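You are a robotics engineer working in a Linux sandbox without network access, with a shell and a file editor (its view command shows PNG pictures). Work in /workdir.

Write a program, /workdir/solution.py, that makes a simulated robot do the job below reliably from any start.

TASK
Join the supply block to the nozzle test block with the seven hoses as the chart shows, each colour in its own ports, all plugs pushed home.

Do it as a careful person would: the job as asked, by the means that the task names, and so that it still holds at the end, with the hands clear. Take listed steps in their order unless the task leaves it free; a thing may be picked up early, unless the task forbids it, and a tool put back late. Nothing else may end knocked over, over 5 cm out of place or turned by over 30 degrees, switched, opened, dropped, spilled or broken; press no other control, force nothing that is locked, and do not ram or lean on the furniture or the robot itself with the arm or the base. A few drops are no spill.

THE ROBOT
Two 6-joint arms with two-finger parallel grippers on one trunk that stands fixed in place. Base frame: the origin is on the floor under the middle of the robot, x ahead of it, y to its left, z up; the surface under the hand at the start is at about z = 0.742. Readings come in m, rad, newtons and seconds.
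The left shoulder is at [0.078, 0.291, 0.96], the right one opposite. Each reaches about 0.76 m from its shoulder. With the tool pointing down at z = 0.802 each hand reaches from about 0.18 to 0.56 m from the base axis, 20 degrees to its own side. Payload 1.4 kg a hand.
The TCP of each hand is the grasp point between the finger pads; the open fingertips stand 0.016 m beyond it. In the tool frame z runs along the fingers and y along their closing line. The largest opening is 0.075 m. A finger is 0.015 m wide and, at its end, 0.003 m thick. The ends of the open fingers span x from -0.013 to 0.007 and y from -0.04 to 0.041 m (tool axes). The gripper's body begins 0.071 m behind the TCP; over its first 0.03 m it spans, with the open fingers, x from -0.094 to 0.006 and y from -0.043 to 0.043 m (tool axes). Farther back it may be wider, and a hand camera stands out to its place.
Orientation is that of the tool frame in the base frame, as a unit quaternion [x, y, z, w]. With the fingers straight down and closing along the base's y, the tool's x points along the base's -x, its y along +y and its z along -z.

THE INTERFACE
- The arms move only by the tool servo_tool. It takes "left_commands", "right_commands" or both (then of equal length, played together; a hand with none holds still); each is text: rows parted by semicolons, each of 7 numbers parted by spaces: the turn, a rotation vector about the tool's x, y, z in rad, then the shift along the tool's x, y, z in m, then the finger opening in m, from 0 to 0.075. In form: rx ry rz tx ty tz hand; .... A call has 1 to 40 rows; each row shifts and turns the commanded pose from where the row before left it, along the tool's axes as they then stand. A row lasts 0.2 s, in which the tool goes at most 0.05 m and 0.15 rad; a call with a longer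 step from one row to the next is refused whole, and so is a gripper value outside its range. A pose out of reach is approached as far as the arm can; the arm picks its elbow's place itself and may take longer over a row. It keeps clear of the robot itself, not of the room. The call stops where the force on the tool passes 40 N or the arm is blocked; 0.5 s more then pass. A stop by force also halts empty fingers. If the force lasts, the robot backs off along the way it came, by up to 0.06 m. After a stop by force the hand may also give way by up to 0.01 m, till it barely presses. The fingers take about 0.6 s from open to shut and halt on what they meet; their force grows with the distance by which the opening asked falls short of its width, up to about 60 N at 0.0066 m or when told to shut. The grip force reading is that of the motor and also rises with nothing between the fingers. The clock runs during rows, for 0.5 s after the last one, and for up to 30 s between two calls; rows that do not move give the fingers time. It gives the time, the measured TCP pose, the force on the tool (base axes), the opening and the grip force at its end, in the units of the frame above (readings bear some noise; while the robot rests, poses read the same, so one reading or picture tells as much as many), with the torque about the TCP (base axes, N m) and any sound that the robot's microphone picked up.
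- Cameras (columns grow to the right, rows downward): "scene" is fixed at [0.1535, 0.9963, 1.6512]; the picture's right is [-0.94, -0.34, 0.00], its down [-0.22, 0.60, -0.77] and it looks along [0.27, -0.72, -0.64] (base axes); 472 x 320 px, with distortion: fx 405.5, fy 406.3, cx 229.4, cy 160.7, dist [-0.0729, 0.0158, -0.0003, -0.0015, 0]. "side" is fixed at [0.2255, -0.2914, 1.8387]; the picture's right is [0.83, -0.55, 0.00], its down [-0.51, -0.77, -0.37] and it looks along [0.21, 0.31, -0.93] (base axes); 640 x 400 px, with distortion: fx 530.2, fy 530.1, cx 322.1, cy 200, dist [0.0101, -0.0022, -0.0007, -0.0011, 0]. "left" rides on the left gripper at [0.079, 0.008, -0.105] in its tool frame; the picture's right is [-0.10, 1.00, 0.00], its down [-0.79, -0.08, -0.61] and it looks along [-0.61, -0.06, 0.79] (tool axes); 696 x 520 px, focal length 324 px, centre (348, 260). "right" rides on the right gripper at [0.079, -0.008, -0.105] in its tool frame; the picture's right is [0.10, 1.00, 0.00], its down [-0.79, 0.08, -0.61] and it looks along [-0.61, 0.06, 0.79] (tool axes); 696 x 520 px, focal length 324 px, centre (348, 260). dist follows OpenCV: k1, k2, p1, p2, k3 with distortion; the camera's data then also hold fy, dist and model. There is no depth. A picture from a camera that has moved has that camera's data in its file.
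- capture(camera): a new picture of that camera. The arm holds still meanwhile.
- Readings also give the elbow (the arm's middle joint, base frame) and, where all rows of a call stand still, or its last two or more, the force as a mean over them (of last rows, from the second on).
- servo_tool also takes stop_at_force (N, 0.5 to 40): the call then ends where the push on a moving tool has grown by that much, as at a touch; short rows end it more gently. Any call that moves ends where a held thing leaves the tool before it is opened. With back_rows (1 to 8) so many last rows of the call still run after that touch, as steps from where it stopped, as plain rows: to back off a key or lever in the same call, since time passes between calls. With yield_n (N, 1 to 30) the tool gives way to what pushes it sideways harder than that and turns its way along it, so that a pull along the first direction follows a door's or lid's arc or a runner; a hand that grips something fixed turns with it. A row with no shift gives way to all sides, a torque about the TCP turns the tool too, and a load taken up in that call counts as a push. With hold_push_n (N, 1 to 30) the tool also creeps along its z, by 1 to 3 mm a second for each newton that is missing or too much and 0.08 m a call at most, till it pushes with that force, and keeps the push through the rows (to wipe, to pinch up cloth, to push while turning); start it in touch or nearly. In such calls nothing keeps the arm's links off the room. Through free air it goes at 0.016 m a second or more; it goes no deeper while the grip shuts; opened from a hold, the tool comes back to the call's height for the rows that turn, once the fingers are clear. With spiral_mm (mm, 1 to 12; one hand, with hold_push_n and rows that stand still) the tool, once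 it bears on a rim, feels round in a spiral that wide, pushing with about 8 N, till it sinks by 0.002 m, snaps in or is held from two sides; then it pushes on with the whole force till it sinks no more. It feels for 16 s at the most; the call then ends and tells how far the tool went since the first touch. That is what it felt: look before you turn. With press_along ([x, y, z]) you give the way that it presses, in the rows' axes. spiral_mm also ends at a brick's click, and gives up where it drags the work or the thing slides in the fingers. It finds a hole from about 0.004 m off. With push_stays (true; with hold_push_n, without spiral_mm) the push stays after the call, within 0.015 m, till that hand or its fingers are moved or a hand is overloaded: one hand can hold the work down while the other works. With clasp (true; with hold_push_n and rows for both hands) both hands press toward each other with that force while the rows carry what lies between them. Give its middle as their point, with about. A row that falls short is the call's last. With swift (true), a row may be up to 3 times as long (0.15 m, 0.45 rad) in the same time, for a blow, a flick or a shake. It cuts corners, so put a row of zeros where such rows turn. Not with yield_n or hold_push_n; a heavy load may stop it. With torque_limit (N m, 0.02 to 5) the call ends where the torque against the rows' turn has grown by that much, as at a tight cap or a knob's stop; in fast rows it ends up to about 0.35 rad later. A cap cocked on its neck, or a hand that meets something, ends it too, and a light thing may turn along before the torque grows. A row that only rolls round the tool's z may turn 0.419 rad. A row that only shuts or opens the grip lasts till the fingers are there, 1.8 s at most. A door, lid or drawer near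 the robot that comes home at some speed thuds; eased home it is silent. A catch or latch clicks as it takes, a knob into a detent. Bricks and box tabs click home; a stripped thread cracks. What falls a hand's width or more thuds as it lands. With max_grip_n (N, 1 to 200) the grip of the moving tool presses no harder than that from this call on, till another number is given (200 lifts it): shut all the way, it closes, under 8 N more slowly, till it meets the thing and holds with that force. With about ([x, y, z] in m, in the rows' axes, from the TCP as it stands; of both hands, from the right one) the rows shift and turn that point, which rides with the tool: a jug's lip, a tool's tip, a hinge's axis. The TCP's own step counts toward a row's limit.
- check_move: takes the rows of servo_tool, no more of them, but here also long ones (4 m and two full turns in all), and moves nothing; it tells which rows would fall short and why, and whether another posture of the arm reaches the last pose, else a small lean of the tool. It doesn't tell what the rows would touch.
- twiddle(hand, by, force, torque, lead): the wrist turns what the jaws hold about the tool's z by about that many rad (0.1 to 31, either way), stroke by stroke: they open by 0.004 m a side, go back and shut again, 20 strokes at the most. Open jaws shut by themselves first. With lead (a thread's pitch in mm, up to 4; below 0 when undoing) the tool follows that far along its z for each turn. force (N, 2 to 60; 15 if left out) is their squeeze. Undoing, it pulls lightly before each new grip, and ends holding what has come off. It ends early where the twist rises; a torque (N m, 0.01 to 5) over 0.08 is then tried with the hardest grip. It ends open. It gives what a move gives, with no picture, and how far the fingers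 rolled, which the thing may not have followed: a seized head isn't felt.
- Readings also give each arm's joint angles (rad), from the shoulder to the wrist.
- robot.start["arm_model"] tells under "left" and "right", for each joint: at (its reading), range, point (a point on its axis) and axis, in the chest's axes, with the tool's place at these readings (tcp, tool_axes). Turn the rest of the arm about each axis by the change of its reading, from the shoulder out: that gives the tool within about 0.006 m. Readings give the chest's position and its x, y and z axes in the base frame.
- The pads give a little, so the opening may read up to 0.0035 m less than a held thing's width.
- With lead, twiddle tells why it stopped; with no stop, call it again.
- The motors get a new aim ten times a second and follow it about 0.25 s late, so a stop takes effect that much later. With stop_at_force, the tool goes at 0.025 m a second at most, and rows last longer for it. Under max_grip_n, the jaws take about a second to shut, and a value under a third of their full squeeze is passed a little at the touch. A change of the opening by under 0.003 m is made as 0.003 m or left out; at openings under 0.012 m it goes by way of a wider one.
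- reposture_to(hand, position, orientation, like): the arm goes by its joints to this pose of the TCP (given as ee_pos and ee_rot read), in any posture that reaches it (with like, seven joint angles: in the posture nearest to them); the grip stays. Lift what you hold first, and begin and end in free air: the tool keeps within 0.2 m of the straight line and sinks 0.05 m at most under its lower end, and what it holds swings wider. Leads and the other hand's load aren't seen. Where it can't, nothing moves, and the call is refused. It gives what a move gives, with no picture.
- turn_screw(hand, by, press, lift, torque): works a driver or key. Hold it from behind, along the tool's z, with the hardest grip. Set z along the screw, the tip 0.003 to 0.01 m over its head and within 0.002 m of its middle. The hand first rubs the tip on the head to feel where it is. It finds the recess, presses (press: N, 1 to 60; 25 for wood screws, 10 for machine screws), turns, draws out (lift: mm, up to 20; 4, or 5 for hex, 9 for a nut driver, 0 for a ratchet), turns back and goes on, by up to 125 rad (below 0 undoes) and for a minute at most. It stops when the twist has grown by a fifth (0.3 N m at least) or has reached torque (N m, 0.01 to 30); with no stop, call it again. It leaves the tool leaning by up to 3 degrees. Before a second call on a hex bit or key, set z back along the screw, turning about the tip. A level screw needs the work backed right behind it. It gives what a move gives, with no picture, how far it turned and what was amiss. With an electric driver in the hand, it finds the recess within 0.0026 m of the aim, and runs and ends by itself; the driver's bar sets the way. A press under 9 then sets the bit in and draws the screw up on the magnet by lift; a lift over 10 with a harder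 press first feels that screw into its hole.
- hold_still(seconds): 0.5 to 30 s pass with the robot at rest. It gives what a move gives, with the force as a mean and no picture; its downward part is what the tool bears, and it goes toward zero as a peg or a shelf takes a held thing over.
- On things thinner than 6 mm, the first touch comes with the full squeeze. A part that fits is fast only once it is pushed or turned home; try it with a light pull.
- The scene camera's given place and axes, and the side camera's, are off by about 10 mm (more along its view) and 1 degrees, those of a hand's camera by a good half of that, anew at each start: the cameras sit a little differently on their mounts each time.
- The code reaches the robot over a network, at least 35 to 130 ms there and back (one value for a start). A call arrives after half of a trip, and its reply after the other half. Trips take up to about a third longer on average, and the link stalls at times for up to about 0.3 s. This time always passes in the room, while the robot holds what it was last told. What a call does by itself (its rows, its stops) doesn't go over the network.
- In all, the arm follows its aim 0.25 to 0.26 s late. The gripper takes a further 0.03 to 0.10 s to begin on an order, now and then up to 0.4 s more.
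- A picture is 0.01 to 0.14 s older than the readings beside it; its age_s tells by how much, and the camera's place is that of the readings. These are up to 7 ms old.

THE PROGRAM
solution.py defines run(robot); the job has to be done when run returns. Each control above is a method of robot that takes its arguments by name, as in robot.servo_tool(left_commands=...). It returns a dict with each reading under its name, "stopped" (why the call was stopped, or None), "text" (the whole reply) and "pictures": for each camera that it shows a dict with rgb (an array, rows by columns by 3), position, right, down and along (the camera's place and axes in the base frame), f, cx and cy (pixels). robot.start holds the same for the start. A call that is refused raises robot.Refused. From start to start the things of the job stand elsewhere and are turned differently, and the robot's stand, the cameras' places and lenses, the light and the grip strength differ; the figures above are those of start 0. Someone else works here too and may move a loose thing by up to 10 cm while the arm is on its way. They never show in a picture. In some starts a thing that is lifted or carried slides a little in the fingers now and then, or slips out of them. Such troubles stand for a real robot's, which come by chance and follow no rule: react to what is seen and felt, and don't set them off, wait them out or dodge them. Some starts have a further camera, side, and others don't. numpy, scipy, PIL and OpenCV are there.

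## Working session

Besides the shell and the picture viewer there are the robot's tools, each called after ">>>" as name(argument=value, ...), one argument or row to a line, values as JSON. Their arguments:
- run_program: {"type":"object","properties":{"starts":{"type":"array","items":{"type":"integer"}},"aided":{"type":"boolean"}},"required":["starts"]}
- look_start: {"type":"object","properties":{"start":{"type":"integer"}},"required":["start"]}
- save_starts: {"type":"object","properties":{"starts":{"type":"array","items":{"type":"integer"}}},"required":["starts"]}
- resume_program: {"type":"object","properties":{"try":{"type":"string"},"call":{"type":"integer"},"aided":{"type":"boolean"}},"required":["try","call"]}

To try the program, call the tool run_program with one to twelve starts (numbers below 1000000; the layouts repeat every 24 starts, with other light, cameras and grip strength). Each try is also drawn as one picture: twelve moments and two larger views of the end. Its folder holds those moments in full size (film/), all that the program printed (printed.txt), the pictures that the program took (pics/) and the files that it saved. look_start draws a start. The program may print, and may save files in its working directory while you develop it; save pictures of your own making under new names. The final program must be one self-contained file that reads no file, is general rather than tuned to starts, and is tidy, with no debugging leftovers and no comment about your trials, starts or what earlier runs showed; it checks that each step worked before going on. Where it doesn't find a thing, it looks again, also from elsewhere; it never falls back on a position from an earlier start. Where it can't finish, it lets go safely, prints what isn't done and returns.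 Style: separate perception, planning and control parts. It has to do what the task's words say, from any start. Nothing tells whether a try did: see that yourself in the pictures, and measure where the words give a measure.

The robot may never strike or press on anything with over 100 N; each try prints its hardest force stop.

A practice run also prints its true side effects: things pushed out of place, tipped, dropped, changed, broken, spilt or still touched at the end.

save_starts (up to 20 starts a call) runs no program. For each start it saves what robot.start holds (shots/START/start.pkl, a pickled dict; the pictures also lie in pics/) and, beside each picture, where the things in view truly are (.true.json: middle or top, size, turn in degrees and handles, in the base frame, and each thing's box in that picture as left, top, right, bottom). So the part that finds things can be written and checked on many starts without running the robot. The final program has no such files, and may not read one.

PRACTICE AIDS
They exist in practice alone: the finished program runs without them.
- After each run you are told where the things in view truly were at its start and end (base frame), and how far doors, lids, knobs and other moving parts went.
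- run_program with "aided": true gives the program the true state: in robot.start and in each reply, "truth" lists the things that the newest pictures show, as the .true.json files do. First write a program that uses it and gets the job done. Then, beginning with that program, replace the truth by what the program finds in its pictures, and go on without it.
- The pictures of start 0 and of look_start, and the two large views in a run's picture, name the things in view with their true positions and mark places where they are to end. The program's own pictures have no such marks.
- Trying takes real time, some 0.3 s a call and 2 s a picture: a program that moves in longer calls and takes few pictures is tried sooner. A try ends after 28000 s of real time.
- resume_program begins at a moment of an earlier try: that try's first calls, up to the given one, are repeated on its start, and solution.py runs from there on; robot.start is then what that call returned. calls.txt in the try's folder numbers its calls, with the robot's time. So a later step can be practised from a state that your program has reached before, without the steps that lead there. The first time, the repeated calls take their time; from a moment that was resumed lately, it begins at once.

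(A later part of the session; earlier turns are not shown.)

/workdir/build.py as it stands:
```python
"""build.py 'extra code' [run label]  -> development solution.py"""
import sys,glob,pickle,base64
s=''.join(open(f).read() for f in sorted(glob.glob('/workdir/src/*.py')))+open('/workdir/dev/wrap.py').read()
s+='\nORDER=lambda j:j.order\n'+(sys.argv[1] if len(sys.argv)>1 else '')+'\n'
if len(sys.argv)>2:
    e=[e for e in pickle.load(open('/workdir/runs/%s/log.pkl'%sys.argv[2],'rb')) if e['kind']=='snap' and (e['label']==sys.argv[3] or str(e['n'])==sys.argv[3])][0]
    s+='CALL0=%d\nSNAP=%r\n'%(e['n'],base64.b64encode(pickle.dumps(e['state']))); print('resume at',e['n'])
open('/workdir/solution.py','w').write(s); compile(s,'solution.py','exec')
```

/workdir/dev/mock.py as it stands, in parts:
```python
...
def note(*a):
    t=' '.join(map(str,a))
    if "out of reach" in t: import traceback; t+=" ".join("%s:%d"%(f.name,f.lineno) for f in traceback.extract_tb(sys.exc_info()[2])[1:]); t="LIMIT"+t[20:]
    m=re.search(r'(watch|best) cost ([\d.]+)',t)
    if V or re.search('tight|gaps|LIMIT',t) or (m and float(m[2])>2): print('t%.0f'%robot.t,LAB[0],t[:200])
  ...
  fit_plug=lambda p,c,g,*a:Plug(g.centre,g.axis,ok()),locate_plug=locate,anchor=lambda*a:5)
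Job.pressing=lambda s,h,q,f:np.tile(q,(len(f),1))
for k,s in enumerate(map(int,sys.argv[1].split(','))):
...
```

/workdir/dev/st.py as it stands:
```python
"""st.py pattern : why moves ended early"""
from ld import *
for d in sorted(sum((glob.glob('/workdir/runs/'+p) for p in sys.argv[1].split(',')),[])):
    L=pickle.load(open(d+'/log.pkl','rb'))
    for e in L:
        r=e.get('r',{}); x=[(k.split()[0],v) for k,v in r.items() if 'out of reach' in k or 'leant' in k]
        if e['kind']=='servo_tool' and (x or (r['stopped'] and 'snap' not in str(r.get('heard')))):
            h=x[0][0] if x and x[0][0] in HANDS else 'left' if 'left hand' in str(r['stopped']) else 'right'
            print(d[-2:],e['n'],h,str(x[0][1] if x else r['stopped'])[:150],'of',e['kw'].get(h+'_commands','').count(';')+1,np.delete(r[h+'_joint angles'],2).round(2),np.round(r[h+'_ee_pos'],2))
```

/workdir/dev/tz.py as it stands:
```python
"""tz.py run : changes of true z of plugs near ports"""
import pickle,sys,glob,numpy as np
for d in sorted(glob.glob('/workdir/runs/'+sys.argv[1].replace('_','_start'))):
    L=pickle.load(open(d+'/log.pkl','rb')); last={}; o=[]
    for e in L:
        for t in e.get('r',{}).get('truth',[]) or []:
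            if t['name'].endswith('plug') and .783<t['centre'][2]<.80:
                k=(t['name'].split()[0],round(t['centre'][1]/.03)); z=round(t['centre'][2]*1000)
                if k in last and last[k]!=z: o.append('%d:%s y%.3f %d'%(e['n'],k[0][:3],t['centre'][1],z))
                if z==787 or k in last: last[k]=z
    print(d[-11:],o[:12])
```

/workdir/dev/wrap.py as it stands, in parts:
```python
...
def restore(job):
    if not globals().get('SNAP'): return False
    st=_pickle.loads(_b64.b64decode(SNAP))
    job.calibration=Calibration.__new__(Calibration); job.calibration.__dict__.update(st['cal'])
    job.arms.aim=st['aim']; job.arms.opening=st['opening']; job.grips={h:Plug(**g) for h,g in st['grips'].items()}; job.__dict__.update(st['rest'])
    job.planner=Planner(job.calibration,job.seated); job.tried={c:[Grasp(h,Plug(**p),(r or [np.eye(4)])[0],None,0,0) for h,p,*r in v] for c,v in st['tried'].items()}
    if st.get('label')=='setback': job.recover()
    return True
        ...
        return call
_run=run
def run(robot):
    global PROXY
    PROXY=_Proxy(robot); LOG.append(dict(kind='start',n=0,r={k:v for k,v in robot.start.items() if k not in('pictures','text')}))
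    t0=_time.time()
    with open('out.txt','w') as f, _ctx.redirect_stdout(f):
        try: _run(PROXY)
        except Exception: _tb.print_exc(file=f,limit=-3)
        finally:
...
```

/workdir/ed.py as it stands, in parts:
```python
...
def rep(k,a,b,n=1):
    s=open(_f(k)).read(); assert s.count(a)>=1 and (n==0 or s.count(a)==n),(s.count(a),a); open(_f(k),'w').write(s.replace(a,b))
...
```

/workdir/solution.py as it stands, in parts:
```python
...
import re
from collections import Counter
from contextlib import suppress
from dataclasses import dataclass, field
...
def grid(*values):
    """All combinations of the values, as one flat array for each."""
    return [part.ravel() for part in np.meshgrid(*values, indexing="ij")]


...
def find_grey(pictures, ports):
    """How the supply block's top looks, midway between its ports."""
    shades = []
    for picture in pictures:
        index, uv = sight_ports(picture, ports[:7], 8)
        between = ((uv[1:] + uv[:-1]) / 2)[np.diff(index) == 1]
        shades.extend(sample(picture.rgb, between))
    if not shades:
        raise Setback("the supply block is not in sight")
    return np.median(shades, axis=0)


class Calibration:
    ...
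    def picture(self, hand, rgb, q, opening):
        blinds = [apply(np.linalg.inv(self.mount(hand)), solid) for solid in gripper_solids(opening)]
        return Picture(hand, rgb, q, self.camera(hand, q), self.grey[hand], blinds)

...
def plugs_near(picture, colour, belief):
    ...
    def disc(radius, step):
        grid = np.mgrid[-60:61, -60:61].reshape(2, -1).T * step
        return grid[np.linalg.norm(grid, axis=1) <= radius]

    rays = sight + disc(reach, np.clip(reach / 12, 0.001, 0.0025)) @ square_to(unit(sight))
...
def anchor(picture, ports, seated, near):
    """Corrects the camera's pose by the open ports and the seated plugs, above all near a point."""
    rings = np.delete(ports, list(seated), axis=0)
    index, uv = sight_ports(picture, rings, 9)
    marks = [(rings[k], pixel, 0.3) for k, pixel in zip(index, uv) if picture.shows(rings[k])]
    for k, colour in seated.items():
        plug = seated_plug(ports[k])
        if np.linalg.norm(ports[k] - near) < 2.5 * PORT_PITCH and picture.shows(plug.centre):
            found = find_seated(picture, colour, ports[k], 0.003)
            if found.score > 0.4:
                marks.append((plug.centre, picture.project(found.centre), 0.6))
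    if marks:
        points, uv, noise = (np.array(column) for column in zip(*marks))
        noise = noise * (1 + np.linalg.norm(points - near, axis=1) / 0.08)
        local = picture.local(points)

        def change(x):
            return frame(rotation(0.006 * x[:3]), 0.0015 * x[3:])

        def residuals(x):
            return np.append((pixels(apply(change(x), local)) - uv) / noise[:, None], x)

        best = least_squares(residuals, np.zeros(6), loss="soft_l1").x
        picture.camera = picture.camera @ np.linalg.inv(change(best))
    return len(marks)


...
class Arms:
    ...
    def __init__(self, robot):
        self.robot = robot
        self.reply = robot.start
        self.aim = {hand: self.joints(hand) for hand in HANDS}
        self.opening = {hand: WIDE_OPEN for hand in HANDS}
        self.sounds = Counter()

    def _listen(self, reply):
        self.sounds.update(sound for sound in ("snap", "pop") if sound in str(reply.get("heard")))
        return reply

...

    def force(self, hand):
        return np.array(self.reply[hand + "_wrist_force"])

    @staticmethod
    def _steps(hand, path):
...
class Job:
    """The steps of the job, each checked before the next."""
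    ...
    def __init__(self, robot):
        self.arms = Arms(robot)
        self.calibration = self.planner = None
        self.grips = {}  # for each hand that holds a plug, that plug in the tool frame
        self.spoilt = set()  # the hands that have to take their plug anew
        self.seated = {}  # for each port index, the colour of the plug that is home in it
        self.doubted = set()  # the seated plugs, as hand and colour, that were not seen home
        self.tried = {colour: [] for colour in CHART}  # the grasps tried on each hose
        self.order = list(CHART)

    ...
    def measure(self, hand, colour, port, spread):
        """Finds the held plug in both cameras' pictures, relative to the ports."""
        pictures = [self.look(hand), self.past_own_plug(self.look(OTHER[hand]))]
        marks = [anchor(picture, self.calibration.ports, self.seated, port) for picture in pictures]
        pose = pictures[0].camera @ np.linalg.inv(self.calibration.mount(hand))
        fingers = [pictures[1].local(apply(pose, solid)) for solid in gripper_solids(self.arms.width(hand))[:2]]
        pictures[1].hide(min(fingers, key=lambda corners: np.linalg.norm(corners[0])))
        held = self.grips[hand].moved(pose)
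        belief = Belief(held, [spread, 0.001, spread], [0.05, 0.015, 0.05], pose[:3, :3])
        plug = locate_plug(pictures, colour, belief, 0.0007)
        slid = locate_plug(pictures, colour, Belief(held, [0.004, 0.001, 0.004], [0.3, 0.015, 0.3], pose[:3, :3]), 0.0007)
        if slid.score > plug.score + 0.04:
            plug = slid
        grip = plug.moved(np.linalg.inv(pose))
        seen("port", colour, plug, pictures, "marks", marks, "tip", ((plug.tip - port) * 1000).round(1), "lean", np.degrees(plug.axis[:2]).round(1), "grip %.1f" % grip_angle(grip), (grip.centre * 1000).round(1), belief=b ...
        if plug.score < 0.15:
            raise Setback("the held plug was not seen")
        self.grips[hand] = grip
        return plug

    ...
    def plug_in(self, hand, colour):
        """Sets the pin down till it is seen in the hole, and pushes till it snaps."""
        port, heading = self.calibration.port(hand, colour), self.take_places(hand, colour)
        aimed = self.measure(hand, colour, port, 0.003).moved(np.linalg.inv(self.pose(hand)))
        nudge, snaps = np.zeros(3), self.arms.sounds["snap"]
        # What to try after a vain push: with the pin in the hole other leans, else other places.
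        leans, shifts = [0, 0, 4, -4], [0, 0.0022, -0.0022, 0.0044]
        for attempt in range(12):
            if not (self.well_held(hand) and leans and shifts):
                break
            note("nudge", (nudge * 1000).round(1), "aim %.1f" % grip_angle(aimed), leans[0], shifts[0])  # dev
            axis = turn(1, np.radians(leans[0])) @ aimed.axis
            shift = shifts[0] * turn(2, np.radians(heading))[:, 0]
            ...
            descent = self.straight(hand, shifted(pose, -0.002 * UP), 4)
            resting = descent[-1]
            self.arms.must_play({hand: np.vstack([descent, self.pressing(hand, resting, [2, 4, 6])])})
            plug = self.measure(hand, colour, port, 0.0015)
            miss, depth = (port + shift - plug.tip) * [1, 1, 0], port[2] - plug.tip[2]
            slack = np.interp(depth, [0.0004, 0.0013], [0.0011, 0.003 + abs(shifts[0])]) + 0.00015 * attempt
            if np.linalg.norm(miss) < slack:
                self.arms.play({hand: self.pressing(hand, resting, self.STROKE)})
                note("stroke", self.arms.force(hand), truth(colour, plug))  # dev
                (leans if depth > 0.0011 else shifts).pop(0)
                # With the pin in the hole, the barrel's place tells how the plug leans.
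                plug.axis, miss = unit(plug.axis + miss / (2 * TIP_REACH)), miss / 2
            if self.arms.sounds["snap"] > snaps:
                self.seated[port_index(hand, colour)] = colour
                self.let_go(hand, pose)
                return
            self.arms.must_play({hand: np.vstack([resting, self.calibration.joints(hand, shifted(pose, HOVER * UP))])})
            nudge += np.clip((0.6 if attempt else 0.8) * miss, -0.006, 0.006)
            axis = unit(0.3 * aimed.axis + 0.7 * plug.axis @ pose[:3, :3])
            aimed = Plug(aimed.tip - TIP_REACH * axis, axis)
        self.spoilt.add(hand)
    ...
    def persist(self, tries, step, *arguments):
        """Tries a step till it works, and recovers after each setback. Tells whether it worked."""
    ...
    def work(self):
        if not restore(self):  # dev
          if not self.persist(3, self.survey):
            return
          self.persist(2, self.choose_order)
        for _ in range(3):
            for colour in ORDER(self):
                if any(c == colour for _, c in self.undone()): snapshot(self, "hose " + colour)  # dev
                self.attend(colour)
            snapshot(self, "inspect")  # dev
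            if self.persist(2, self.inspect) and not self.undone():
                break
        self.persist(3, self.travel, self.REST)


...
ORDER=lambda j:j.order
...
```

```bash
cd /workdir; export OMP_NUM_THREADS=1; cat ed.py; python3 - <<'E'
from ed import *
rep('f','''        if not restore(self):  # dev
          if not self.persist(3, self.survey):
            return
          self.persist(2, self.choose_order)
''','''        if not self.persist(3, self.survey):
            return
        self.persist(2, self.choose_order)
''')
rep('f','ORDER(self)','self.order')
rep('f','note("stroke", self.arms.force(hand), truth','note("stroke", self.arms.reply[hand + "_wrist_force"], truth')
rep('e','''    def force(self, hand):
        return np.array(self.reply[hand + "_wrist_force"])

''','')
rep('f','''        marks = [anchor(picture, self.calibration.ports, self.seated, port) for picture in pictures]
''','''        for picture in pictures:
            anchor(picture, self.calibration.ports, self.seated, port)
''')
rep('f','"marks", marks, "tip"','"marks", [getattr(p, "marks", 0) for p in pictures], "tip"')
rep('c','''    return len(marks)
''','''    picture.marks = len(marks)  # dev
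''')
rep('c','''        grid = np.mgrid[-60:61, -60:61].reshape(2, -1).T * step
        return grid[np.linalg.norm(grid, axis=1) <= radius]
''','''        points = np.mgrid[-60:61, -60:61].reshape(2, -1).T * step
        return points[np.linalg.norm(points, axis=1) <= radius]
''')
rep('e','''        self.sounds = Counter()
''','''        self.snaps = 0  # how many were heard
''')
rep('e','''        self.sounds.update(sound for sound in ("snap", "pop") if sound in str(reply.get("heard")))
''','''        self.snaps += "snap" in str(reply.get("heard"))
''')
rep('f','np.zeros(3), self.arms.sounds["snap"]','np.zeros(3), self.arms.snaps')
rep('f','if self.arms.sounds["snap"] > snaps','if self.arms.snaps > snaps')
rep('a','from collections import Counter\n','')
s=open('dev/wrap.py').read()
s=s.replace("_run=run\n","_run=run\n_survey,_choose=Job.survey,Job.choose_order\nJob.survey=lambda j: restore(j) or _survey(j)\ndef _ch(j):\n    if not globals().get('SNAP'): _choose(j)\n    j.order=ORDER(j)\nJob.choose_order=_ch\n")
open('dev/wrap.py','w').write(s)
s=open('dev/mock.py').read()
s=s.replace("Job.pressing=","Job.survey=lambda s:0\nJob.pressing=")
open('dev/mock.py','w').write(s)
E
cat > final.py <<'E'
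"""final.py -> the delivered solution.py"""
import glob
s=''.join(l for f in sorted(glob.glob('/workdir/src/*.py')) for l in open(f) if not l.rstrip().endswith('# dev'))
compile(s,'solution.py','exec'); open('/workdir/solution.py','w').write(s)
print(len(s.splitlines()),'lines; long:',[(i+1,len(l)) for i,l in enumerate(s.splitlines()) if len(l)>120])
E
python3 final.py; python3 -m pyflakes solution.py 2>&1 | head; python3 build.py "TMAX=1500"; cat dev/sm.py
```

```text
import glob
def _f(k): return glob.glob('/workdir/src/%s_*.py'%k)[0]
def rep(k,a,b,n=1):
    s=open(_f(k)).read(); assert s.count(a)>=1 and (n==0 or s.count(a)==n),(s.count(a),a); open(_f(k),'w').write(s.replace(a,b))
def span(k,a,b,new):
    s=open(_f(k)).read(); i=s.index(a); j=s.index(b,i+1) if b else len(s); open(_f(k),'w').write(s[:i]+new+s[j:])
1704 lines; long: [(658, 124), (1438, 127), (1468, 121), (1507, 122), (1525, 132), (1613, 123), (1678, 123)]
python3.13: No module named pyflakes
"""sm.py pattern : one line per hose"""
import sys,glob,re
short={'no longer':'gone','did not close':'noclose','not found within':'nohose','hanging plug was not':'nohang','lost from':'lost','kept moving':'flees','not seen':'unseen','did not snap':'nosnap','slipped':'slip','out of reach':'reach','no free':'noway','refused':'REFUSED','stopped':'STOP',"can't be":'unreach'}
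for d in sorted(sum((glob.glob('/workdir/runs/'+p) for p in sys.argv[1].split(',')),[])):
    o=d.split('/')[-1]+':'
    for l in open(d+'/out.txt'):
        m=re.match(r'\[(\d+) t(\d+)\] (.*)',l)
        if not m:
            if l.startswith('END') or 'Error' in l or l.startswith(('Not','All')): o+=' | '+l.strip()[:40].split(' cpu')[0]
            continue
        n,t,x=m.groups()
        if x.startswith('===== hose'): o+=' | %s@%s '%(x.split()[2],n)
        elif x.startswith('SETBACK'): o+=' <%s@%s> '%(next((v for k,v in short.items() if k in x),x[8:30]),n)
        elif x.startswith('pick'): o+='p'
        elif x.startswith('hanging'): o+='h'
        elif x.startswith('plug in'): o+=x.split()[2][0].upper()
        elif x.startswith('nudge'): o+='.'
        elif x.startswith('stroke'): o+='!'
        elif x.startswith('unplugged'): o+='U'
        elif x.startswith('tight'): o+='~'
        elif '!!' in x:
            if 'pop' in x: o+=' POP@%s '%n
            if 'thud' in x: o+=' THUD@%s '%n
            if 'stopped' in x: o+='(b)' if 'blocked' in x else '(f)'
    print(re.sub(r' \| \w+@\d+ ph{1,2}L\.{1,2}!R\.{1,2}!(?= \|)','',o.replace('(b)','').replace('(f)','')).replace('_start','_').replace('All seven hoses are connected.','ALL'))
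```

>>> run_program(
  starts=[98,107,99,115,73,84,85,86,88,89,90,92],
  aided=true,
)

```text
start 98: the program ran to its end; ended at 883 s after 470 calls; force stops 1, the hardest at 40 N; side effects: none; picture: runs/035_start98/film.png
truly, at the start (base frame, m): white hose middle [0.428, 0.101, 0.747]; white hose plug middle [0.281, 0.121, 0.747], turned -102.0 degrees; white hose plug middle [0.576, 0.101, 0.747], turned -86.0 degrees; yellow hose middle [0.347, 0.101, 0.751]; yellow hose plug middle [0.199, 0.103, 0.747], turned 89.0 degrees; yellow hose plug middle [0.496, 0.115, 0.748], turned 112.0 degrees; orange hose middle [0.349, 0.058, 0.744]; orange hose plug middle [0.202, 0.074, 0.747], turned 84.0 degrees; orange hose plug middle [0.496, 0.041, 0.747], turned 84.0 degrees; black hose middle [0.361, -0.007, 0.744]; black hose plug middle [0.213, -0.018, 0.747], turned 95.0 degrees; black hose plug middle [0.508, 0.005, 0.747], turned 94.0 degrees; blue hose middle [0.349, -0.175, 0.744]; blue hose plug middle [0.202, -0.195, 0.747], turned 101.0 degrees; blue hose plug middle [0.497, -0.163, 0.747], turned 95.0 degrees; red hose middle [0.375, -0.341, 0.744]
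truly, at the end (base frame, m): white hose middle [0.451, -0.159, 0.861]; white hose plug middle [0.468, -0.093, 0.787], turned -163.0 degrees; white hose plug middle [0.432, -0.216, 0.787], turned -175.0 degrees; yellow hose middle [0.439, -0.15, 0.862]; yellow hose plug middle [0.432, -0.093, 0.787], turned -74.0 degrees; yellow hose plug middle [0.468, -0.217, 0.787], turned 70.0 degrees; orange hose middle [0.375, -0.157, 0.862]; orange hose plug middle [0.396, -0.093, 0.787], turned -6.0 degrees; orange hose plug middle [0.36, -0.217, 0.787], turned -14.0 degrees; black hose middle [0.377, -0.161, 0.861]; black hose plug middle [0.36, -0.093, 0.787], turned 9.0 degrees; black hose plug middle [0.396, -0.217, 0.787], turned -26.0 degrees; blue hose middle [0.302, -0.166, 0.858]; blue hose plug middle [0.324, -0.093, 0.787], turned 168.0 degrees; blue hose plug middle [0.288, -0.217, 0.787], turned -71.0 degrees; red hose middle [0.27, -0.155, 0.863]

start 107: the program ran to its end; ended at 760 s after 397 calls; force stops 0; side effects: none; picture: runs/035_start107/film.png
truly, at the start (base frame, m): white hose middle [0.362, 0.335, 0.744]; white hose plug middle [0.214, 0.335, 0.747], turned 90.0 degrees; white hose plug middle [0.51, 0.335, 0.747], turned 90.0 degrees; yellow hose middle [0.491, 0.297, 0.744]; yellow hose plug middle [0.344, 0.282, 0.747], turned 95.0 degrees; yellow hose plug middle [0.639, 0.311, 0.747], turned 95.0 degrees; orange hose middle [0.362, 0.253, 0.744]; orange hose plug middle [0.214, 0.266, 0.747], turned 85.0 degrees; orange hose plug middle [0.509, 0.239, 0.747], turned 85.0 degrees; black hose middle [0.386, 0.207, 0.744]; black hose plug middle [0.237, 0.211, 0.747], turned 89.0 degrees; black hose plug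 middle [0.534, 0.204, 0.747], turned 89.0 degrees; blue hose middle [0.368, -0.105, 0.744]; blue hose plug middle [0.22, -0.114, 0.747], turned 93.0 degrees; blue hose plug middle [0.516, -0.097, 0.747], turned 93.0 degrees; red hose middle [0.435, -0.176, 0.744]
truly, at the end (base frame, m): white hose middle [0.45, 0.041, 0.862]; white hose plug middle [0.468, 0.107, 0.787], turned 3.0 degrees; white hose plug middle [0.432, -0.017, 0.787], turned -24.0 degrees; yellow hose middle [0.455, 0.037, 0.861]; yellow hose plug middle [0.432, 0.107, 0.787], turned 8.0 degrees; yellow hose plug middle [0.468, -0.016, 0.787], turned -24.0 degrees; orange hose middle [0.379, 0.042, 0.862]; orange hose plug middle [0.396, 0.108, 0.787], turned 3.0 degrees; orange hose plug middle [0.36, -0.017, 0.787], turned -20.0 degrees; black hose middle [0.384, 0.039, 0.862]; black hose plug middle [0.36, 0.107, 0.787], turned -1.0 degrees; black hose plug middle [0.396, -0.016, 0.787], turned -10.0 degrees; blue hose middle [0.307, 0.05, 0.862]; blue hose plug middle [0.288, -0.017, 0.787], turned -177.0 degrees; blue hose plug middle [0.324, 0.107, 0.787], turned 161.0 degrees; red hose middle [0.268, 0.051, 0.862]

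start 99: the program ran to its end; ended at 845 s after 452 calls; force stops 0; side effects: none; picture: runs/035_start99/film.png
truly, at the start (base frame, m): white hose middle [0.452, 0.277, 0.744]; white hose plug middle [0.304, 0.272, 0.747], turned 92.0 degrees; white hose plug middle [0.6, 0.283, 0.747], turned 92.0 degrees; yellow hose middle [0.562, 0.245, 0.744]; yellow hose plug middle [0.414, 0.234, 0.747], turned 94.0 degrees; yellow hose plug middle [0.71, 0.255, 0.747], turned 94.0 degrees; orange hose middle [0.52, 0.175, 0.744]; orange hose plug middle [0.372, 0.179, 0.747], turned 89.0 degrees; orange hose plug middle [0.668, 0.172, 0.747], turned 89.0 degrees; black hose middle [0.475, 0.136, 0.744]; black hose plug middle [0.326, 0.133, 0.747], turned 90.0 degrees; black hose plug middle [0.623, 0.132, 0.747], turned 90.0 degrees; blue hose middle [0.442, -0.148, 0.744]; blue hose plug middle [0.295, -0.136, 0.747], turned 86.0 degrees; blue hose plug middle [0.591, -0.15, 0.747], turned 87.0 degrees; red hose middle [0.481, -0.197, 0.744]
truly, at the end (base frame, m): white hose middle [0.548, -0.005, 0.863]; white hose plug middle [0.568, 0.057, 0.787], turned -10.0 degrees; white hose plug middle [0.532, -0.067, 0.787], turned -4.0 degrees; yellow hose middle [0.551, -0.009, 0.861]; yellow hose plug middle [0.532, 0.057, 0.787], turned 5.0 degrees; yellow hose plug middle [0.568, -0.067, 0.787], turned -24.0 degrees; orange hose middle [0.477, -0.004, 0.863]; orange hose plug middle [0.496, 0.057, 0.787], turned 1.0 degrees; orange hose plug middle [0.46, -0.067, 0.787], turned -24.0 degrees; black hose middle [0.483, -0.008, 0.862]; black hose plug middle [0.46, 0.057, 0.787], turned 21.0 degrees; black hose plug middle [0.496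, -0.067, 0.787], turned -30.0 degrees; blue hose middle [0.402, -0.003, 0.862]; blue hose plug middle [0.424, 0.057, 0.787], turned 1.0 degrees; blue hose plug middle [0.388, -0.067, 0.787], turned -25.0 degrees; red hose middle [0.372, 0.0, 0.862]

start 115: the program ran to its end; ended at 754 s after 410 calls; force stops 2, the hardest at 40 N; side effects: none; picture: runs/035_start115/film.png
truly, at the start (base frame, m): white hose middle [0.47, 0.266, 0.744]; white hose plug middle [0.322, 0.267, 0.747], turned 90.0 degrees; white hose plug middle [0.618, 0.266, 0.747], turned 90.0 degrees; yellow hose middle [0.408, 0.23, 0.744]; yellow hose plug middle [0.26, 0.229, 0.747], turned 90.0 degrees; yellow hose plug middle [0.556, 0.23, 0.747], turned 90.0 degrees; orange hose middle [0.495, 0.184, 0.744]; orange hose plug middle [0.347, 0.181, 0.747], turned 91.0 degrees; orange hose plug middle [0.643, 0.188, 0.747], turned 91.0 degrees; black hose middle [0.41, 0.135, 0.744]; black hose plug middle [0.26, 0.128, 0.747], turned 90.0 degrees; black hose plug middle [0.557, 0.128, 0.747], turned 90.0 degrees; blue hose middle [0.461, -0.156, 0.744]; blue hose plug middle [0.313, -0.175, 0.747], turned 97.0 degrees; blue hose plug middle [0.608, -0.136, 0.747], turned 98.0 degrees; red hose middle [0.437, -0.209, 0.744]
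truly, at the end (base frame, m): white hose middle [0.5, -0.006, 0.862]; white hose plug middle [0.518, 0.057, 0.787], turned -3.0 degrees; white hose plug middle [0.482, -0.067, 0.787], turned -4.0 degrees; yellow hose middle [0.506, -0.014, 0.861]; yellow hose plug middle [0.482, 0.056, 0.787], turned 5.0 degrees; yellow hose plug middle [0.518, -0.067, 0.787], turned -11.0 degrees; orange hose middle [0.429, -0.009, 0.862]; orange hose plug middle [0.446, 0.057, 0.787], turned 10.0 degrees; orange hose plug middle [0.41, -0.067, 0.787], turned -20.0 degrees; black hose middle [0.436, -0.016, 0.859]; black hose plug middle [0.446, -0.067, 0.787], turned 94.0 degrees; black hose plug middle [0.41, 0.056, 0.788], turned 8.0 degrees; blue hose middle [0.357, 0.0, 0.862]; blue hose plug middle [0.338, -0.067, 0.787], turned 178.0 degrees; blue hose plug middle [0.374, 0.057, 0.787], turned 150.0 degrees; red hose middle [0.32, -0.002, 0.862]

start 73: the program ran to its end; ended at 752 s after 404 calls; force stops 1, the hardest at 40 N; side effects: none; picture: runs/035_start73/film.png
truly, at the start (base frame, m): white hose middle [0.446, 0.278, 0.744]; white hose plug middle [0.298, 0.281, 0.747], turned 89.0 degrees; white hose plug middle [0.594, 0.276, 0.747], turned 89.0 degrees; yellow hose middle [0.516, 0.25, 0.744]; yellow hose plug middle [0.369, 0.239, 0.747], turned 96.0 degrees; yellow hose plug middle [0.664, 0.272, 0.747], turned 96.0 degrees; orange hose middle [0.483, 0.193, 0.744]; orange hose plug middle [0.335, 0.184, 0.747], turned 93.0 degrees; orange hose plug middle [0.631, 0.202, 0.747], turned 93.0 degrees; black hose middle [0.562, 0.176, 0.749]; black hose plug middle [0.416, 0.148, 0.747], turned 101.0 degrees; black hose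 plug middle [0.707, 0.205, 0.747], turned 101.0 degrees; blue hose middle [0.542, -0.198, 0.749]; blue hose plug middle [0.394, -0.174, 0.747], turned 74.0 degrees; blue hose plug middle [0.686, -0.229, 0.747], turned 85.0 degrees; red hose middle [0.467, -0.204, 0.744]
truly, at the end (base frame, m): white hose middle [0.55, -0.006, 0.862]; white hose plug middle [0.568, 0.058, 0.787], turned -2.0 degrees; white hose plug middle [0.532, -0.066, 0.787], turned -9.0 degrees; yellow hose middle [0.551, -0.015, 0.861]; yellow hose plug middle [0.532, 0.057, 0.787], turned 3.0 degrees; yellow hose plug middle [0.568, -0.067, 0.787], turned -18.0 degrees; orange hose middle [0.481, -0.009, 0.862]; orange hose plug middle [0.496, 0.057, 0.787], turned 10.0 degrees; orange hose plug middle [0.46, -0.067, 0.787], turned -13.0 degrees; black hose middle [0.477, -0.003, 0.862]; black hose plug middle [0.46, 0.057, 0.787], turned 161.0 degrees; black hose plug middle [0.496, -0.067, 0.787], turned -159.0 degrees; blue hose middle [0.397, 0.005, 0.861]; blue hose plug middle [0.388, -0.067, 0.787], turned 153.0 degrees; blue hose plug middle [0.424, 0.057, 0.787], turned -159.0 degrees; red hose middle [0.371, -0.001, 0.862]

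start 84: the program ran to its end; ended at 779 s after 423 calls; force stops 0; side effects: none; picture: runs/035_start84/film.png
truly, at the start (base frame, m): white hose middle [0.475, 0.226, 0.744]; white hose plug middle [0.327, 0.225, 0.747], turned 90.0 degrees; white hose plug middle [0.623, 0.226, 0.747], turned 90.0 degrees; yellow hose middle [0.463, 0.185, 0.744]; yellow hose plug middle [0.315, 0.192, 0.747], turned 87.0 degrees; yellow hose plug middle [0.612, 0.178, 0.747], turned 88.0 degrees; orange hose middle [0.582, 0.153, 0.744]; orange hose plug middle [0.435, 0.132, 0.747], turned 98.0 degrees; orange hose plug middle [0.728, 0.174, 0.747], turned 98.0 degrees; black hose middle [0.532, 0.089, 0.744]; black hose plug middle [0.384, 0.098, 0.747], turned 87.0 degrees; black hose plug middle [0.68, 0.081, 0.747], turned 87.0 degrees; blue hose middle [0.534, -0.204, 0.744]; blue hose plug middle [0.386, -0.222, 0.747], turned 99.0 degrees; blue hose plug middle [0.682, -0.188, 0.747], turned 97.0 degrees; red hose middle [0.439, -0.236, 0.744]
truly, at the end (base frame, m): white hose middle [0.551, -0.058, 0.862]; white hose plug middle [0.568, 0.008, 0.787], turned 8.0 degrees; white hose plug middle [0.532, -0.117, 0.787], turned -17.0 degrees; yellow hose middle [0.554, -0.062, 0.861]; yellow hose plug middle [0.532, 0.007, 0.787], turned -3.0 degrees; yellow hose plug middle [0.568, -0.117, 0.787], turned -3.0 degrees; orange hose middle [0.477, -0.057, 0.863]; orange hose plug middle [0.496, 0.007, 0.787], turned 12.0 degrees; orange hose plug middle [0.46, -0.117, 0.787], turned -26.0 degrees; black hose middle [0.479, -0.059, 0.861]; black hose plug middle [0.46, 0.008, 0.787], turned 23.0 degrees; black hose plug middle [0.496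, -0.117, 0.787], turned -28.0 degrees; blue hose middle [0.408, -0.054, 0.862]; blue hose plug middle [0.388, -0.118, 0.787], turned -176.0 degrees; blue hose plug middle [0.424, 0.008, 0.787], turned 164.0 degrees; red hose middle [0.37, -0.051, 0.862]

start 85: the program ran to its end; ended at 767 s after 420 calls; force stops 1, the hardest at 40 N; side effects: none; picture: runs/035_start85/film.png
truly, at the start (base frame, m): white hose middle [0.411, 0.23, 0.744]; white hose plug middle [0.263, 0.225, 0.747], turned 92.0 degrees; white hose plug middle [0.559, 0.234, 0.747], turned 92.0 degrees; yellow hose middle [0.439, 0.186, 0.744]; yellow hose plug middle [0.29, 0.187, 0.747], turned 90.0 degrees; yellow hose plug middle [0.587, 0.186, 0.747], turned 90.0 degrees; orange hose middle [0.422, 0.152, 0.744]; orange hose plug middle [0.274, 0.154, 0.747], turned 89.0 degrees; orange hose plug middle [0.57, 0.149, 0.747], turned 89.0 degrees; black hose middle [0.463, 0.098, 0.744]; black hose plug middle [0.316, 0.08, 0.747], turned 97.0 degrees; black hose plug middle [0.61, 0.116, 0.747], turned 97.0 degrees; blue hose middle [0.538, -0.257, 0.744]; blue hose plug middle [0.396, -0.301, 0.747], turned 111.0 degrees; blue hose plug middle [0.683, -0.23, 0.747], turned 97.0 degrees; red hose middle [0.4, -0.216, 0.744]
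truly, at the end (base frame, m): white hose middle [0.5, -0.058, 0.862]; white hose plug middle [0.518, 0.007, 0.787], turned 3.0 degrees; white hose plug middle [0.482, -0.117, 0.787], turned -17.0 degrees; yellow hose middle [0.506, -0.065, 0.861]; yellow hose plug middle [0.482, 0.006, 0.788], turned 10.0 degrees; yellow hose plug middle [0.518, -0.117, 0.787], turned -8.0 degrees; orange hose middle [0.428, -0.057, 0.863]; orange hose plug middle [0.446, 0.007, 0.787], turned 5.0 degrees; orange hose plug middle [0.41, -0.117, 0.787], turned -20.0 degrees; black hose middle [0.431, -0.059, 0.862]; black hose plug middle [0.41, 0.007, 0.787], turned 24.0 degrees; black hose plug middle [0.446, -0.118, 0.787], turned -47.0 degrees; blue hose middle [0.358, -0.051, 0.862]; blue hose plug middle [0.338, -0.117, 0.787], turned 168.0 degrees; blue hose plug middle [0.374, 0.007, 0.787], turned 158.0 degrees; red hose middle [0.321, -0.051, 0.862]

start 86: the program ran to its end; ended at 780 s after 416 calls; force stops 2, the hardest at 40 N; side effects: none; picture: runs/035_start86/film.png
truly, at the start (base frame, m): white hose middle [0.499, 0.186, 0.75]; white hose plug middle [0.352, 0.205, 0.747], turned -97.0 degrees; white hose plug middle [0.645, 0.159, 0.747], turned -102.0 degrees; yellow hose middle [0.448, 0.181, 0.745]; yellow hose plug middle [0.3, 0.186, 0.747], turned 86.0 degrees; yellow hose plug middle [0.597, 0.18, 0.748], turned 91.0 degrees; orange hose middle [0.539, 0.188, 0.744]; orange hose plug middle [0.397, 0.145, 0.747], turned 106.0 degrees; orange hose plug middle [0.68, 0.235, 0.747], turned 110.0 degrees; black hose middle [0.478, 0.112, 0.744]; black hose plug middle [0.333, 0.083, 0.747], turned 101.0 degrees; black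 hose plug middle [0.623, 0.141, 0.747], turned 101.0 degrees; blue hose middle [0.483, -0.205, 0.744]; blue hose plug middle [0.335, -0.219, 0.747], turned 95.0 degrees; blue hose plug middle [0.631, -0.192, 0.747], turned 95.0 degrees; red hose middle [0.526, -0.282, 0.744]
truly, at the end (base frame, m): white hose middle [0.553, -0.058, 0.862]; white hose plug middle [0.568, 0.008, 0.787], turned 160.0 degrees; white hose plug middle [0.532, -0.117, 0.787], turned -132.0 degrees; yellow hose middle [0.553, -0.065, 0.86]; yellow hose plug middle [0.532, 0.007, 0.787], turned 26.0 degrees; yellow hose plug middle [0.568, -0.117, 0.787], turned -27.0 degrees; orange hose middle [0.476, -0.054, 0.863]; orange hose plug middle [0.496, 0.007, 0.787], turned -1.0 degrees; orange hose plug middle [0.46, -0.117, 0.787], turned -24.0 degrees; black hose middle [0.481, -0.057, 0.862]; black hose plug middle [0.46, 0.008, 0.787], turned 21.0 degrees; black hose plug middle [0.496, -0.117, 0.787], turned -28.0 degrees; blue hose middle [0.407, -0.049, 0.861]; blue hose plug middle [0.388, -0.117, 0.787], turned -172.0 degrees; blue hose plug middle [0.424, 0.007, 0.787], turned 149.0 degrees; red hose middle [0.371, -0.055, 0.862]

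start 88: the program ran to its end; ended at 760 s after 400 calls; force stops 0; side effects: none; picture: runs/035_start88/film.png
truly, at the start (base frame, m): white hose middle [0.506, 0.181, 0.744]; white hose plug middle [0.358, 0.18, 0.747], turned 90.0 degrees; white hose plug middle [0.655, 0.182, 0.747], turned 90.0 degrees; yellow hose middle [0.453, 0.148, 0.744]; yellow hose plug middle [0.305, 0.146, 0.747], turned 91.0 degrees; yellow hose plug middle [0.601, 0.149, 0.747], turned 91.0 degrees; orange hose middle [0.532, 0.111, 0.744]; orange hose plug middle [0.386, 0.086, 0.747], turned 100.0 degrees; orange hose plug middle [0.678, 0.137, 0.747], turned 100.0 degrees; black hose middle [0.503, 0.045, 0.744]; black hose plug middle [0.355, 0.048, 0.747], turned 89.0 degrees; black hose plug middle [0.651, 0.042, 0.747], turned 89.0 degrees; blue hose middle [0.466, -0.264, 0.744]; blue hose plug middle [0.317, -0.257, 0.747], turned 87.0 degrees; blue hose plug middle [0.614, -0.271, 0.747], turned 87.0 degrees; red hose middle [0.444, -0.315, 0.744]
truly, at the end (base frame, m): white hose middle [0.55, -0.106, 0.862]; white hose plug middle [0.568, -0.042, 0.787], turned 2.0 degrees; white hose plug middle [0.532, -0.167, 0.787], turned -30.0 degrees; yellow hose middle [0.555, -0.111, 0.861]; yellow hose plug middle [0.533, -0.042, 0.787], turned 4.0 degrees; yellow hose plug middle [0.568, -0.167, 0.787], turned -12.0 degrees; orange hose middle [0.479, -0.109, 0.862]; orange hose plug middle [0.496, -0.042, 0.787], turned 8.0 degrees; orange hose plug middle [0.46, -0.167, 0.787], turned -25.0 degrees; black hose middle [0.483, -0.114, 0.861]; black hose plug middle [0.46, -0.043, 0.787], turned 25.0 degrees; black hose plug middle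 [0.496, -0.167, 0.787], turned -30.0 degrees; blue hose middle [0.409, -0.102, 0.862]; blue hose plug middle [0.388, -0.167, 0.787], turned 159.0 degrees; blue hose plug middle [0.424, -0.043, 0.787], turned 159.0 degrees; red hose middle [0.372, -0.104, 0.862]

start 89: the program ran to its end; ended at 767 s after 409 calls; force stops 2, the hardest at 40 N; side effects: none; picture: runs/035_start89/film.png
truly, at the start (base frame, m): white hose middle [0.412, 0.185, 0.744]; white hose plug middle [0.264, 0.185, 0.747], turned 90.0 degrees; white hose plug middle [0.56, 0.185, 0.747], turned 90.0 degrees; yellow hose middle [0.471, 0.147, 0.744]; yellow hose plug middle [0.323, 0.148, 0.747], turned 90.0 degrees; yellow hose plug middle [0.619, 0.145, 0.747], turned 90.0 degrees; orange hose middle [0.425, 0.091, 0.744]; orange hose plug middle [0.277, 0.089, 0.747], turned 91.0 degrees; orange hose plug middle [0.573, 0.093, 0.747], turned 91.0 degrees; black hose middle [0.393, 0.037, 0.744]; black hose plug middle [0.244, 0.023, 0.747], turned 92.0 degrees; black hose plug middle [0.54, 0.034, 0.747], turned 92.0 degrees; blue hose middle [0.43, -0.278, 0.744]; blue hose plug middle [0.282, -0.278, 0.747], turned 90.0 degrees; blue hose plug middle [0.578, -0.279, 0.747], turned 90.0 degrees; red hose middle [0.415, -0.311, 0.744]
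truly, at the end (base frame, m): white hose middle [0.499, -0.106, 0.863]; white hose plug middle [0.518, -0.042, 0.787], turned 1.0 degrees; white hose plug middle [0.482, -0.167, 0.787], turned -12.0 degrees; yellow hose middle [0.5, -0.11, 0.861]; yellow hose plug middle [0.482, -0.043, 0.787], turned -1.0 degrees; yellow hose plug middle [0.518, -0.167, 0.787], turned -6.0 degrees; orange hose middle [0.428, -0.107, 0.862]; orange hose plug middle [0.446, -0.043, 0.787], turned -3.0 degrees; orange hose plug middle [0.41, -0.167, 0.787], turned -2.0 degrees; black hose middle [0.433, -0.117, 0.86]; black hose plug middle [0.446, -0.167, 0.787], turned 110.0 degrees; black hose plug middle [0.411, -0.043, 0.787], turned -28.0 degrees; blue hose middle [0.359, -0.102, 0.862]; blue hose plug middle [0.338, -0.167, 0.787], turned 162.0 degrees; blue hose plug middle [0.374, -0.043, 0.787], turned 153.0 degrees; red hose middle [0.322, -0.103, 0.862]

start 90: the program ran to its end; ended at 748 s after 400 calls; force stops 0; side effects: none; picture: runs/035_start90/film.png
truly, at the start (base frame, m): white hose middle [0.444, 0.224, 0.744]; white hose plug middle [0.296, 0.222, 0.747], turned 91.0 degrees; white hose plug middle [0.592, 0.225, 0.747], turned 91.0 degrees; yellow hose middle [0.476, 0.18, 0.744]; yellow hose plug middle [0.328, 0.182, 0.747], turned 89.0 degrees; yellow hose plug middle [0.624, 0.178, 0.747], turned 89.0 degrees; orange hose middle [0.49, 0.136, 0.744]; orange hose plug middle [0.342, 0.136, 0.747], turned 90.0 degrees; orange hose plug middle [0.639, 0.136, 0.747], turned 90.0 degrees; black hose middle [0.458, 0.091, 0.744]; black hose plug middle [0.31, 0.1, 0.747], turned 87.0 degrees; black hose plug middle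 [0.606, 0.083, 0.747], turned 87.0 degrees; blue hose middle [0.555, -0.225, 0.744]; blue hose plug middle [0.409, -0.199, 0.747], turned 80.0 degrees; blue hose plug middle [0.701, -0.252, 0.747], turned 80.0 degrees; red hose middle [0.436, -0.255, 0.744]
truly, at the end (base frame, m): white hose middle [0.55, -0.058, 0.862]; white hose plug middle [0.568, 0.007, 0.787], turned -1.0 degrees; white hose plug middle [0.532, -0.117, 0.787], turned -22.0 degrees; yellow hose middle [0.556, -0.064, 0.861]; yellow hose plug middle [0.532, 0.006, 0.787], turned 6.0 degrees; yellow hose plug middle [0.568, -0.117, 0.787], turned -18.0 degrees; orange hose middle [0.479, -0.056, 0.863]; orange hose plug middle [0.496, 0.008, 0.787], turned 20.0 degrees; orange hose plug middle [0.46, -0.117, 0.787], turned -22.0 degrees; black hose middle [0.482, -0.06, 0.862]; black hose plug middle [0.46, 0.006, 0.787], turned -19.0 degrees; black hose plug middle [0.496, -0.117, 0.787], turned 9.0 degrees; blue hose middle [0.409, -0.053, 0.862]; blue hose plug middle [0.388, -0.117, 0.787], turned 154.0 degrees; blue hose plug middle [0.424, 0.007, 0.787], turned 160.0 degrees; red hose middle [0.37, -0.051, 0.862]

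start 92: the program ran to its end; ended at 795 s after 434 calls; force stops 1, the hardest at 40 N; side effects: none; picture: runs/035_start92/film.png
truly, at the start (base frame, m): white hose middle [0.46, 0.227, 0.744]; white hose plug middle [0.312, 0.223, 0.747], turned 91.0 degrees; white hose plug middle [0.608, 0.231, 0.747], turned 91.0 degrees; yellow hose middle [0.455, 0.186, 0.744]; yellow hose plug middle [0.307, 0.191, 0.747], turned 88.0 degrees; yellow hose plug middle [0.603, 0.181, 0.747], turned 88.0 degrees; orange hose middle [0.499, 0.142, 0.744]; orange hose plug middle [0.351, 0.146, 0.747], turned 88.0 degrees; orange hose plug middle [0.647, 0.137, 0.747], turned 88.0 degrees; black hose middle [0.532, 0.107, 0.744]; black hose plug middle [0.384, 0.113, 0.747], turned 87.0 degrees; black hose plug middle [0.68, 0.1, 0.747], turned 87.0 degrees; blue hose middle [0.543, -0.216, 0.744]; blue hose plug middle [0.395, -0.217, 0.747], turned 91.0 degrees; blue hose plug middle [0.691, -0.214, 0.747], turned 91.0 degrees; red hose middle [0.54, -0.299, 0.744]
truly, at the end (base frame, m): white hose middle [0.548, -0.056, 0.863]; white hose plug middle [0.568, 0.008, 0.787], turned 1.0 degrees; white hose plug middle [0.532, -0.116, 0.787], turned -23.0 degrees; yellow hose middle [0.551, -0.06, 0.861]; yellow hose plug middle [0.532, 0.007, 0.787], turned 7.0 degrees; yellow hose plug middle [0.568, -0.117, 0.787], turned -10.0 degrees; orange hose middle [0.479, -0.059, 0.862]; orange hose plug middle [0.496, 0.007, 0.787], turned 10.0 degrees; orange hose plug middle [0.46, -0.117, 0.787], turned -23.0 degrees; black hose middle [0.478, -0.055, 0.861]; black hose plug middle [0.46, 0.007, 0.787], turned -9.0 degrees; black hose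 plug middle [0.496, -0.117, 0.787], turned -24.0 degrees; blue hose middle [0.407, -0.054, 0.862]; blue hose plug middle [0.388, -0.117, 0.787], turned -176.0 degrees; blue hose plug middle [0.424, 0.007, 0.787], turned 171.0 degrees; red hose middle [0.37, -0.053, 0.863]
```

```bash
cd /workdir; python3 dev/sm.py '035*' | cut -c1-400; python3 dev/tz.py '035*' | cut -c1-200 | head -40; python3 dev/st.py '035*' | cut -c1-200 | head -20; grep -h seated runs/035*/out.txt | cut -c1-150
```

```text
035_107: | ALL | END t760 real 1556
035_115: | black@150 phhhL..!R.! | ALL | END t754 real 1485
035_73: | black@145 p THUD@156  <STOP@156> phhL.!R.! | ALL | END t752 real 1500
035_84: | ALL | END t779 real 1511
035_85: | green@254 phL.!R..!.!.!.! | ALL | END t766 real 1491
035_86: | yellow@57 p <STOP@67> phL.!R.! | ALL | END t780 real 1488
035_88: | ALL | END t760 real 1502
035_89: | black@145 phhhL...!R.! | ALL | END t767 real 1459
035_90: | orange@193 phL <nosnap@219> hL.!R.! | ALL | END t748 real 1469
035_92: | red@356 phhL.!R..!.! | ALL | END t795 real 1550
035_98: | blue@57  <gone@68> phhhL.!R <reach@137> R <reach@139> R <reach@141>  POP@155 UhL.!R.! | ALL | END t883 real 1659
035_99: | white@115 p <STOP@126> phL.!R.! | ALL | END t845 real 1652
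35_start107 []
35_start115 ['209:bla y0.056 788']
035_start73 []
035_start84 []
035_start85 ['90:yel y0.006 788']
035_start86 []
035_start88 []
035_start89 []
035_start90 []
035_start92 []
035_start98 ['171:blu y-0.092 795', '174:blu y-0.093 787']
035_start99 []
73 156 left stopped in row 11 (left hand): the held thing left the tool; the commanded pose is now the measured one of 19 [0.27 0.61 1.02 1.32 1.48 0.23] [0.46 0.16 0.98]
86 67 left stopped in row 4 (left hand): the held thing left the tool; the commanded pose is now the measured one of 4 [0.26 0.93 1.48 1.36 1.37 0.14] [0.31 0.19 0.81]
99 126 left stopped in row 1 (left hand): the held thing left the tool; the commanded pose is now the measured one of 16 [0.07 0.89 1.52 1.38 1.54 0.06] [0.31 0.27 0.82]
[396 t754] seated [ 0.4 -1.5  0.1 -0.6  0.2 -0.1  0.1] [0.58 0.42 0.62 0.61 0.57 0.62 0.64] [0 0 0 0 0 0 0]
[396 t754] seated [-1.5  0.2  0.2 -0.  -0.7  0.1  0.1] [0.6  0.46 0.62 0.61 0.63 0.65 0.68] [0 0 0 0 0 0 0]
[409 t748] seated [ 0.5 -0.4  0.8 -0.3 -0.1  0.  -0.1] [0.57 0.47 0.62 0.64 0.69 0.67 0.64] [0 0 0 0 0 0 0]
[409 t748] seated [-1.  -0.9  0.7  0.1  0.1  1.3 -0.5] [0.62 0.43 0.59 0.63 0.65 0.66 0.65] [0 0 0 0 0 0 0]
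[403 t746] seated [ 0.2 -0.2  0.  -0.2 -0.3  0.3 -0.1] [0.61 0.47 0.65 0.64 0.72 0.66 0.64] [0 0 0 0 0 0 0]
[403 t746] seated [-1.5 -0.3  0.  -0.8  0.2 -0.6  0.1] [0.6  0.41 0.57 0.64 0.63 0.63 0.68] [0 0 0 0 0 0 0]
[422 t773] seated [-0.1 -0.5  0.1 -0.1  0.  -0.   0.1] [0.6  0.43 0.64 0.62 0.71 0.63 0.65] [0 0 0 0 0 0 0]
[422 t773] seated [-1.3  0.   0.5 -0.2  0.   0.9  1.1] [0.6  0.41 0.58 0.61 0.67 0.64 0.69] [0 0 0 0 0 0 0]
[419 t761] seated [ 0.8 -0.8 -0.1 -0.6 -0.1  0.1  0. ] [0.58 0.44 0.64 0.62 0.7  0.65 0.66] [0 0 0 0 0 0 0]
[419 t761] seated [-0.6  0.1  0.9 -0.7  0.2  1.3  0.7] [0.62 0.38 0.54 0.62 0.62 0.62 0.65] [0 0 0 0 0 0 0]
[415 t774] seated [-0.2 -0.1  0.  -0.1  0.1  0.2  0.1] [0.66 0.46 0.69 0.67 0.73 0.7  0.67] [0 0 0 0 0 0 0]
[415 t774] seated [-2.  -0.8  0.1 -0.7  0.2  0.2  0.2] [0.62 0.37 0.56 0.59 0.63 0.63 0.68] [0 0 0 0 0 0 0]
[399 t754] seated [-0.5 -0.6  0.3 -0.4 -0.1 -0.  -0.1] [0.59 0.47 0.65 0.64 0.72 0.68 0.66] [0 0 0 0 0 0 0]
[399 t754] seated [ 0.6 -0.8  0.  -0.6  0.   0.2 -0.1] [0.63 0.43 0.58 0.58 0.63 0.66 0.7 ] [0 0 0 0 0 0 0]
[408 t761] seated [ 0.5 -0.2  0.5 -0.2 -0.1  0.1 -0. ] [0.6  0.46 0.63 0.62 0.71 0.65 0.65] [0 0 0 0 0 0 0]
[408 t761] seated [ 0.2  0.1 -0.2 -0.7 -0.   0.1  0.1] [0.63 0.45 0.59 0.68 0.63 0.65 0.67] [0 0 0 0 0 0 0]
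[399 t742] seated [-0.1 -0.5  0.2 -0.6 -0.1  0.1 -0. ] [0.59 0.42 0.64 0.63 0.69 0.66 0.68] [0 0 0 0 0 0 0]
[399 t742] seated [-2.3  0.1 -0.   0.  -0.5  0.8 -0.1] [0.62 0.43 0.55 0.63 0.64 0.64 0.67] [0 0 0 0 0 0 0]
[433 t790] seated [-0.1  0.1  0.2 -0.  -0.1  0.1 -0.1] [0.6  0.49 0.66 0.64 0.7  0.67 0.67] [0 0 0 0 0 0 0]
[433 t790] seated [-2.1  0.1 -0.1 -0.9 -0.5  0.3  0.6] [0.62 0.4  0.56 0.64 0.6  0.61 0.65] [0 0 0 0 0 0 0]
[469 t876] seated [-0.5 -0.3 -0.  -0.2  0.1  0.4  0.5] [0.63 0.46 0.65 0.64 0.66 0.65 0.61] [0 0 0 0 0 0 0]
[469 t876] seated [ 0.2 -0.6  0.2 -0.9 -0.   0.   0. ] [0.62 0.41 0.59 0.58 0.59 0.73 0.64] [0 0 0 0 0 0 0]
[451 t839] seated [-0.5 -0.7  0.  -0.3  0.4  0.2  0.1] [0.58 0.44 0.59 0.58 0.68 0.63 0.65] [0 0 0 0 0 0 0]
[451 t839] seated [-1.2  1.1  0.5 -0.2 -0.1  0.1  0.6] [0.62 0.39 0.6  0.64 0.6  0.63 0.66] [0 0 0 0 0 0 0]
```

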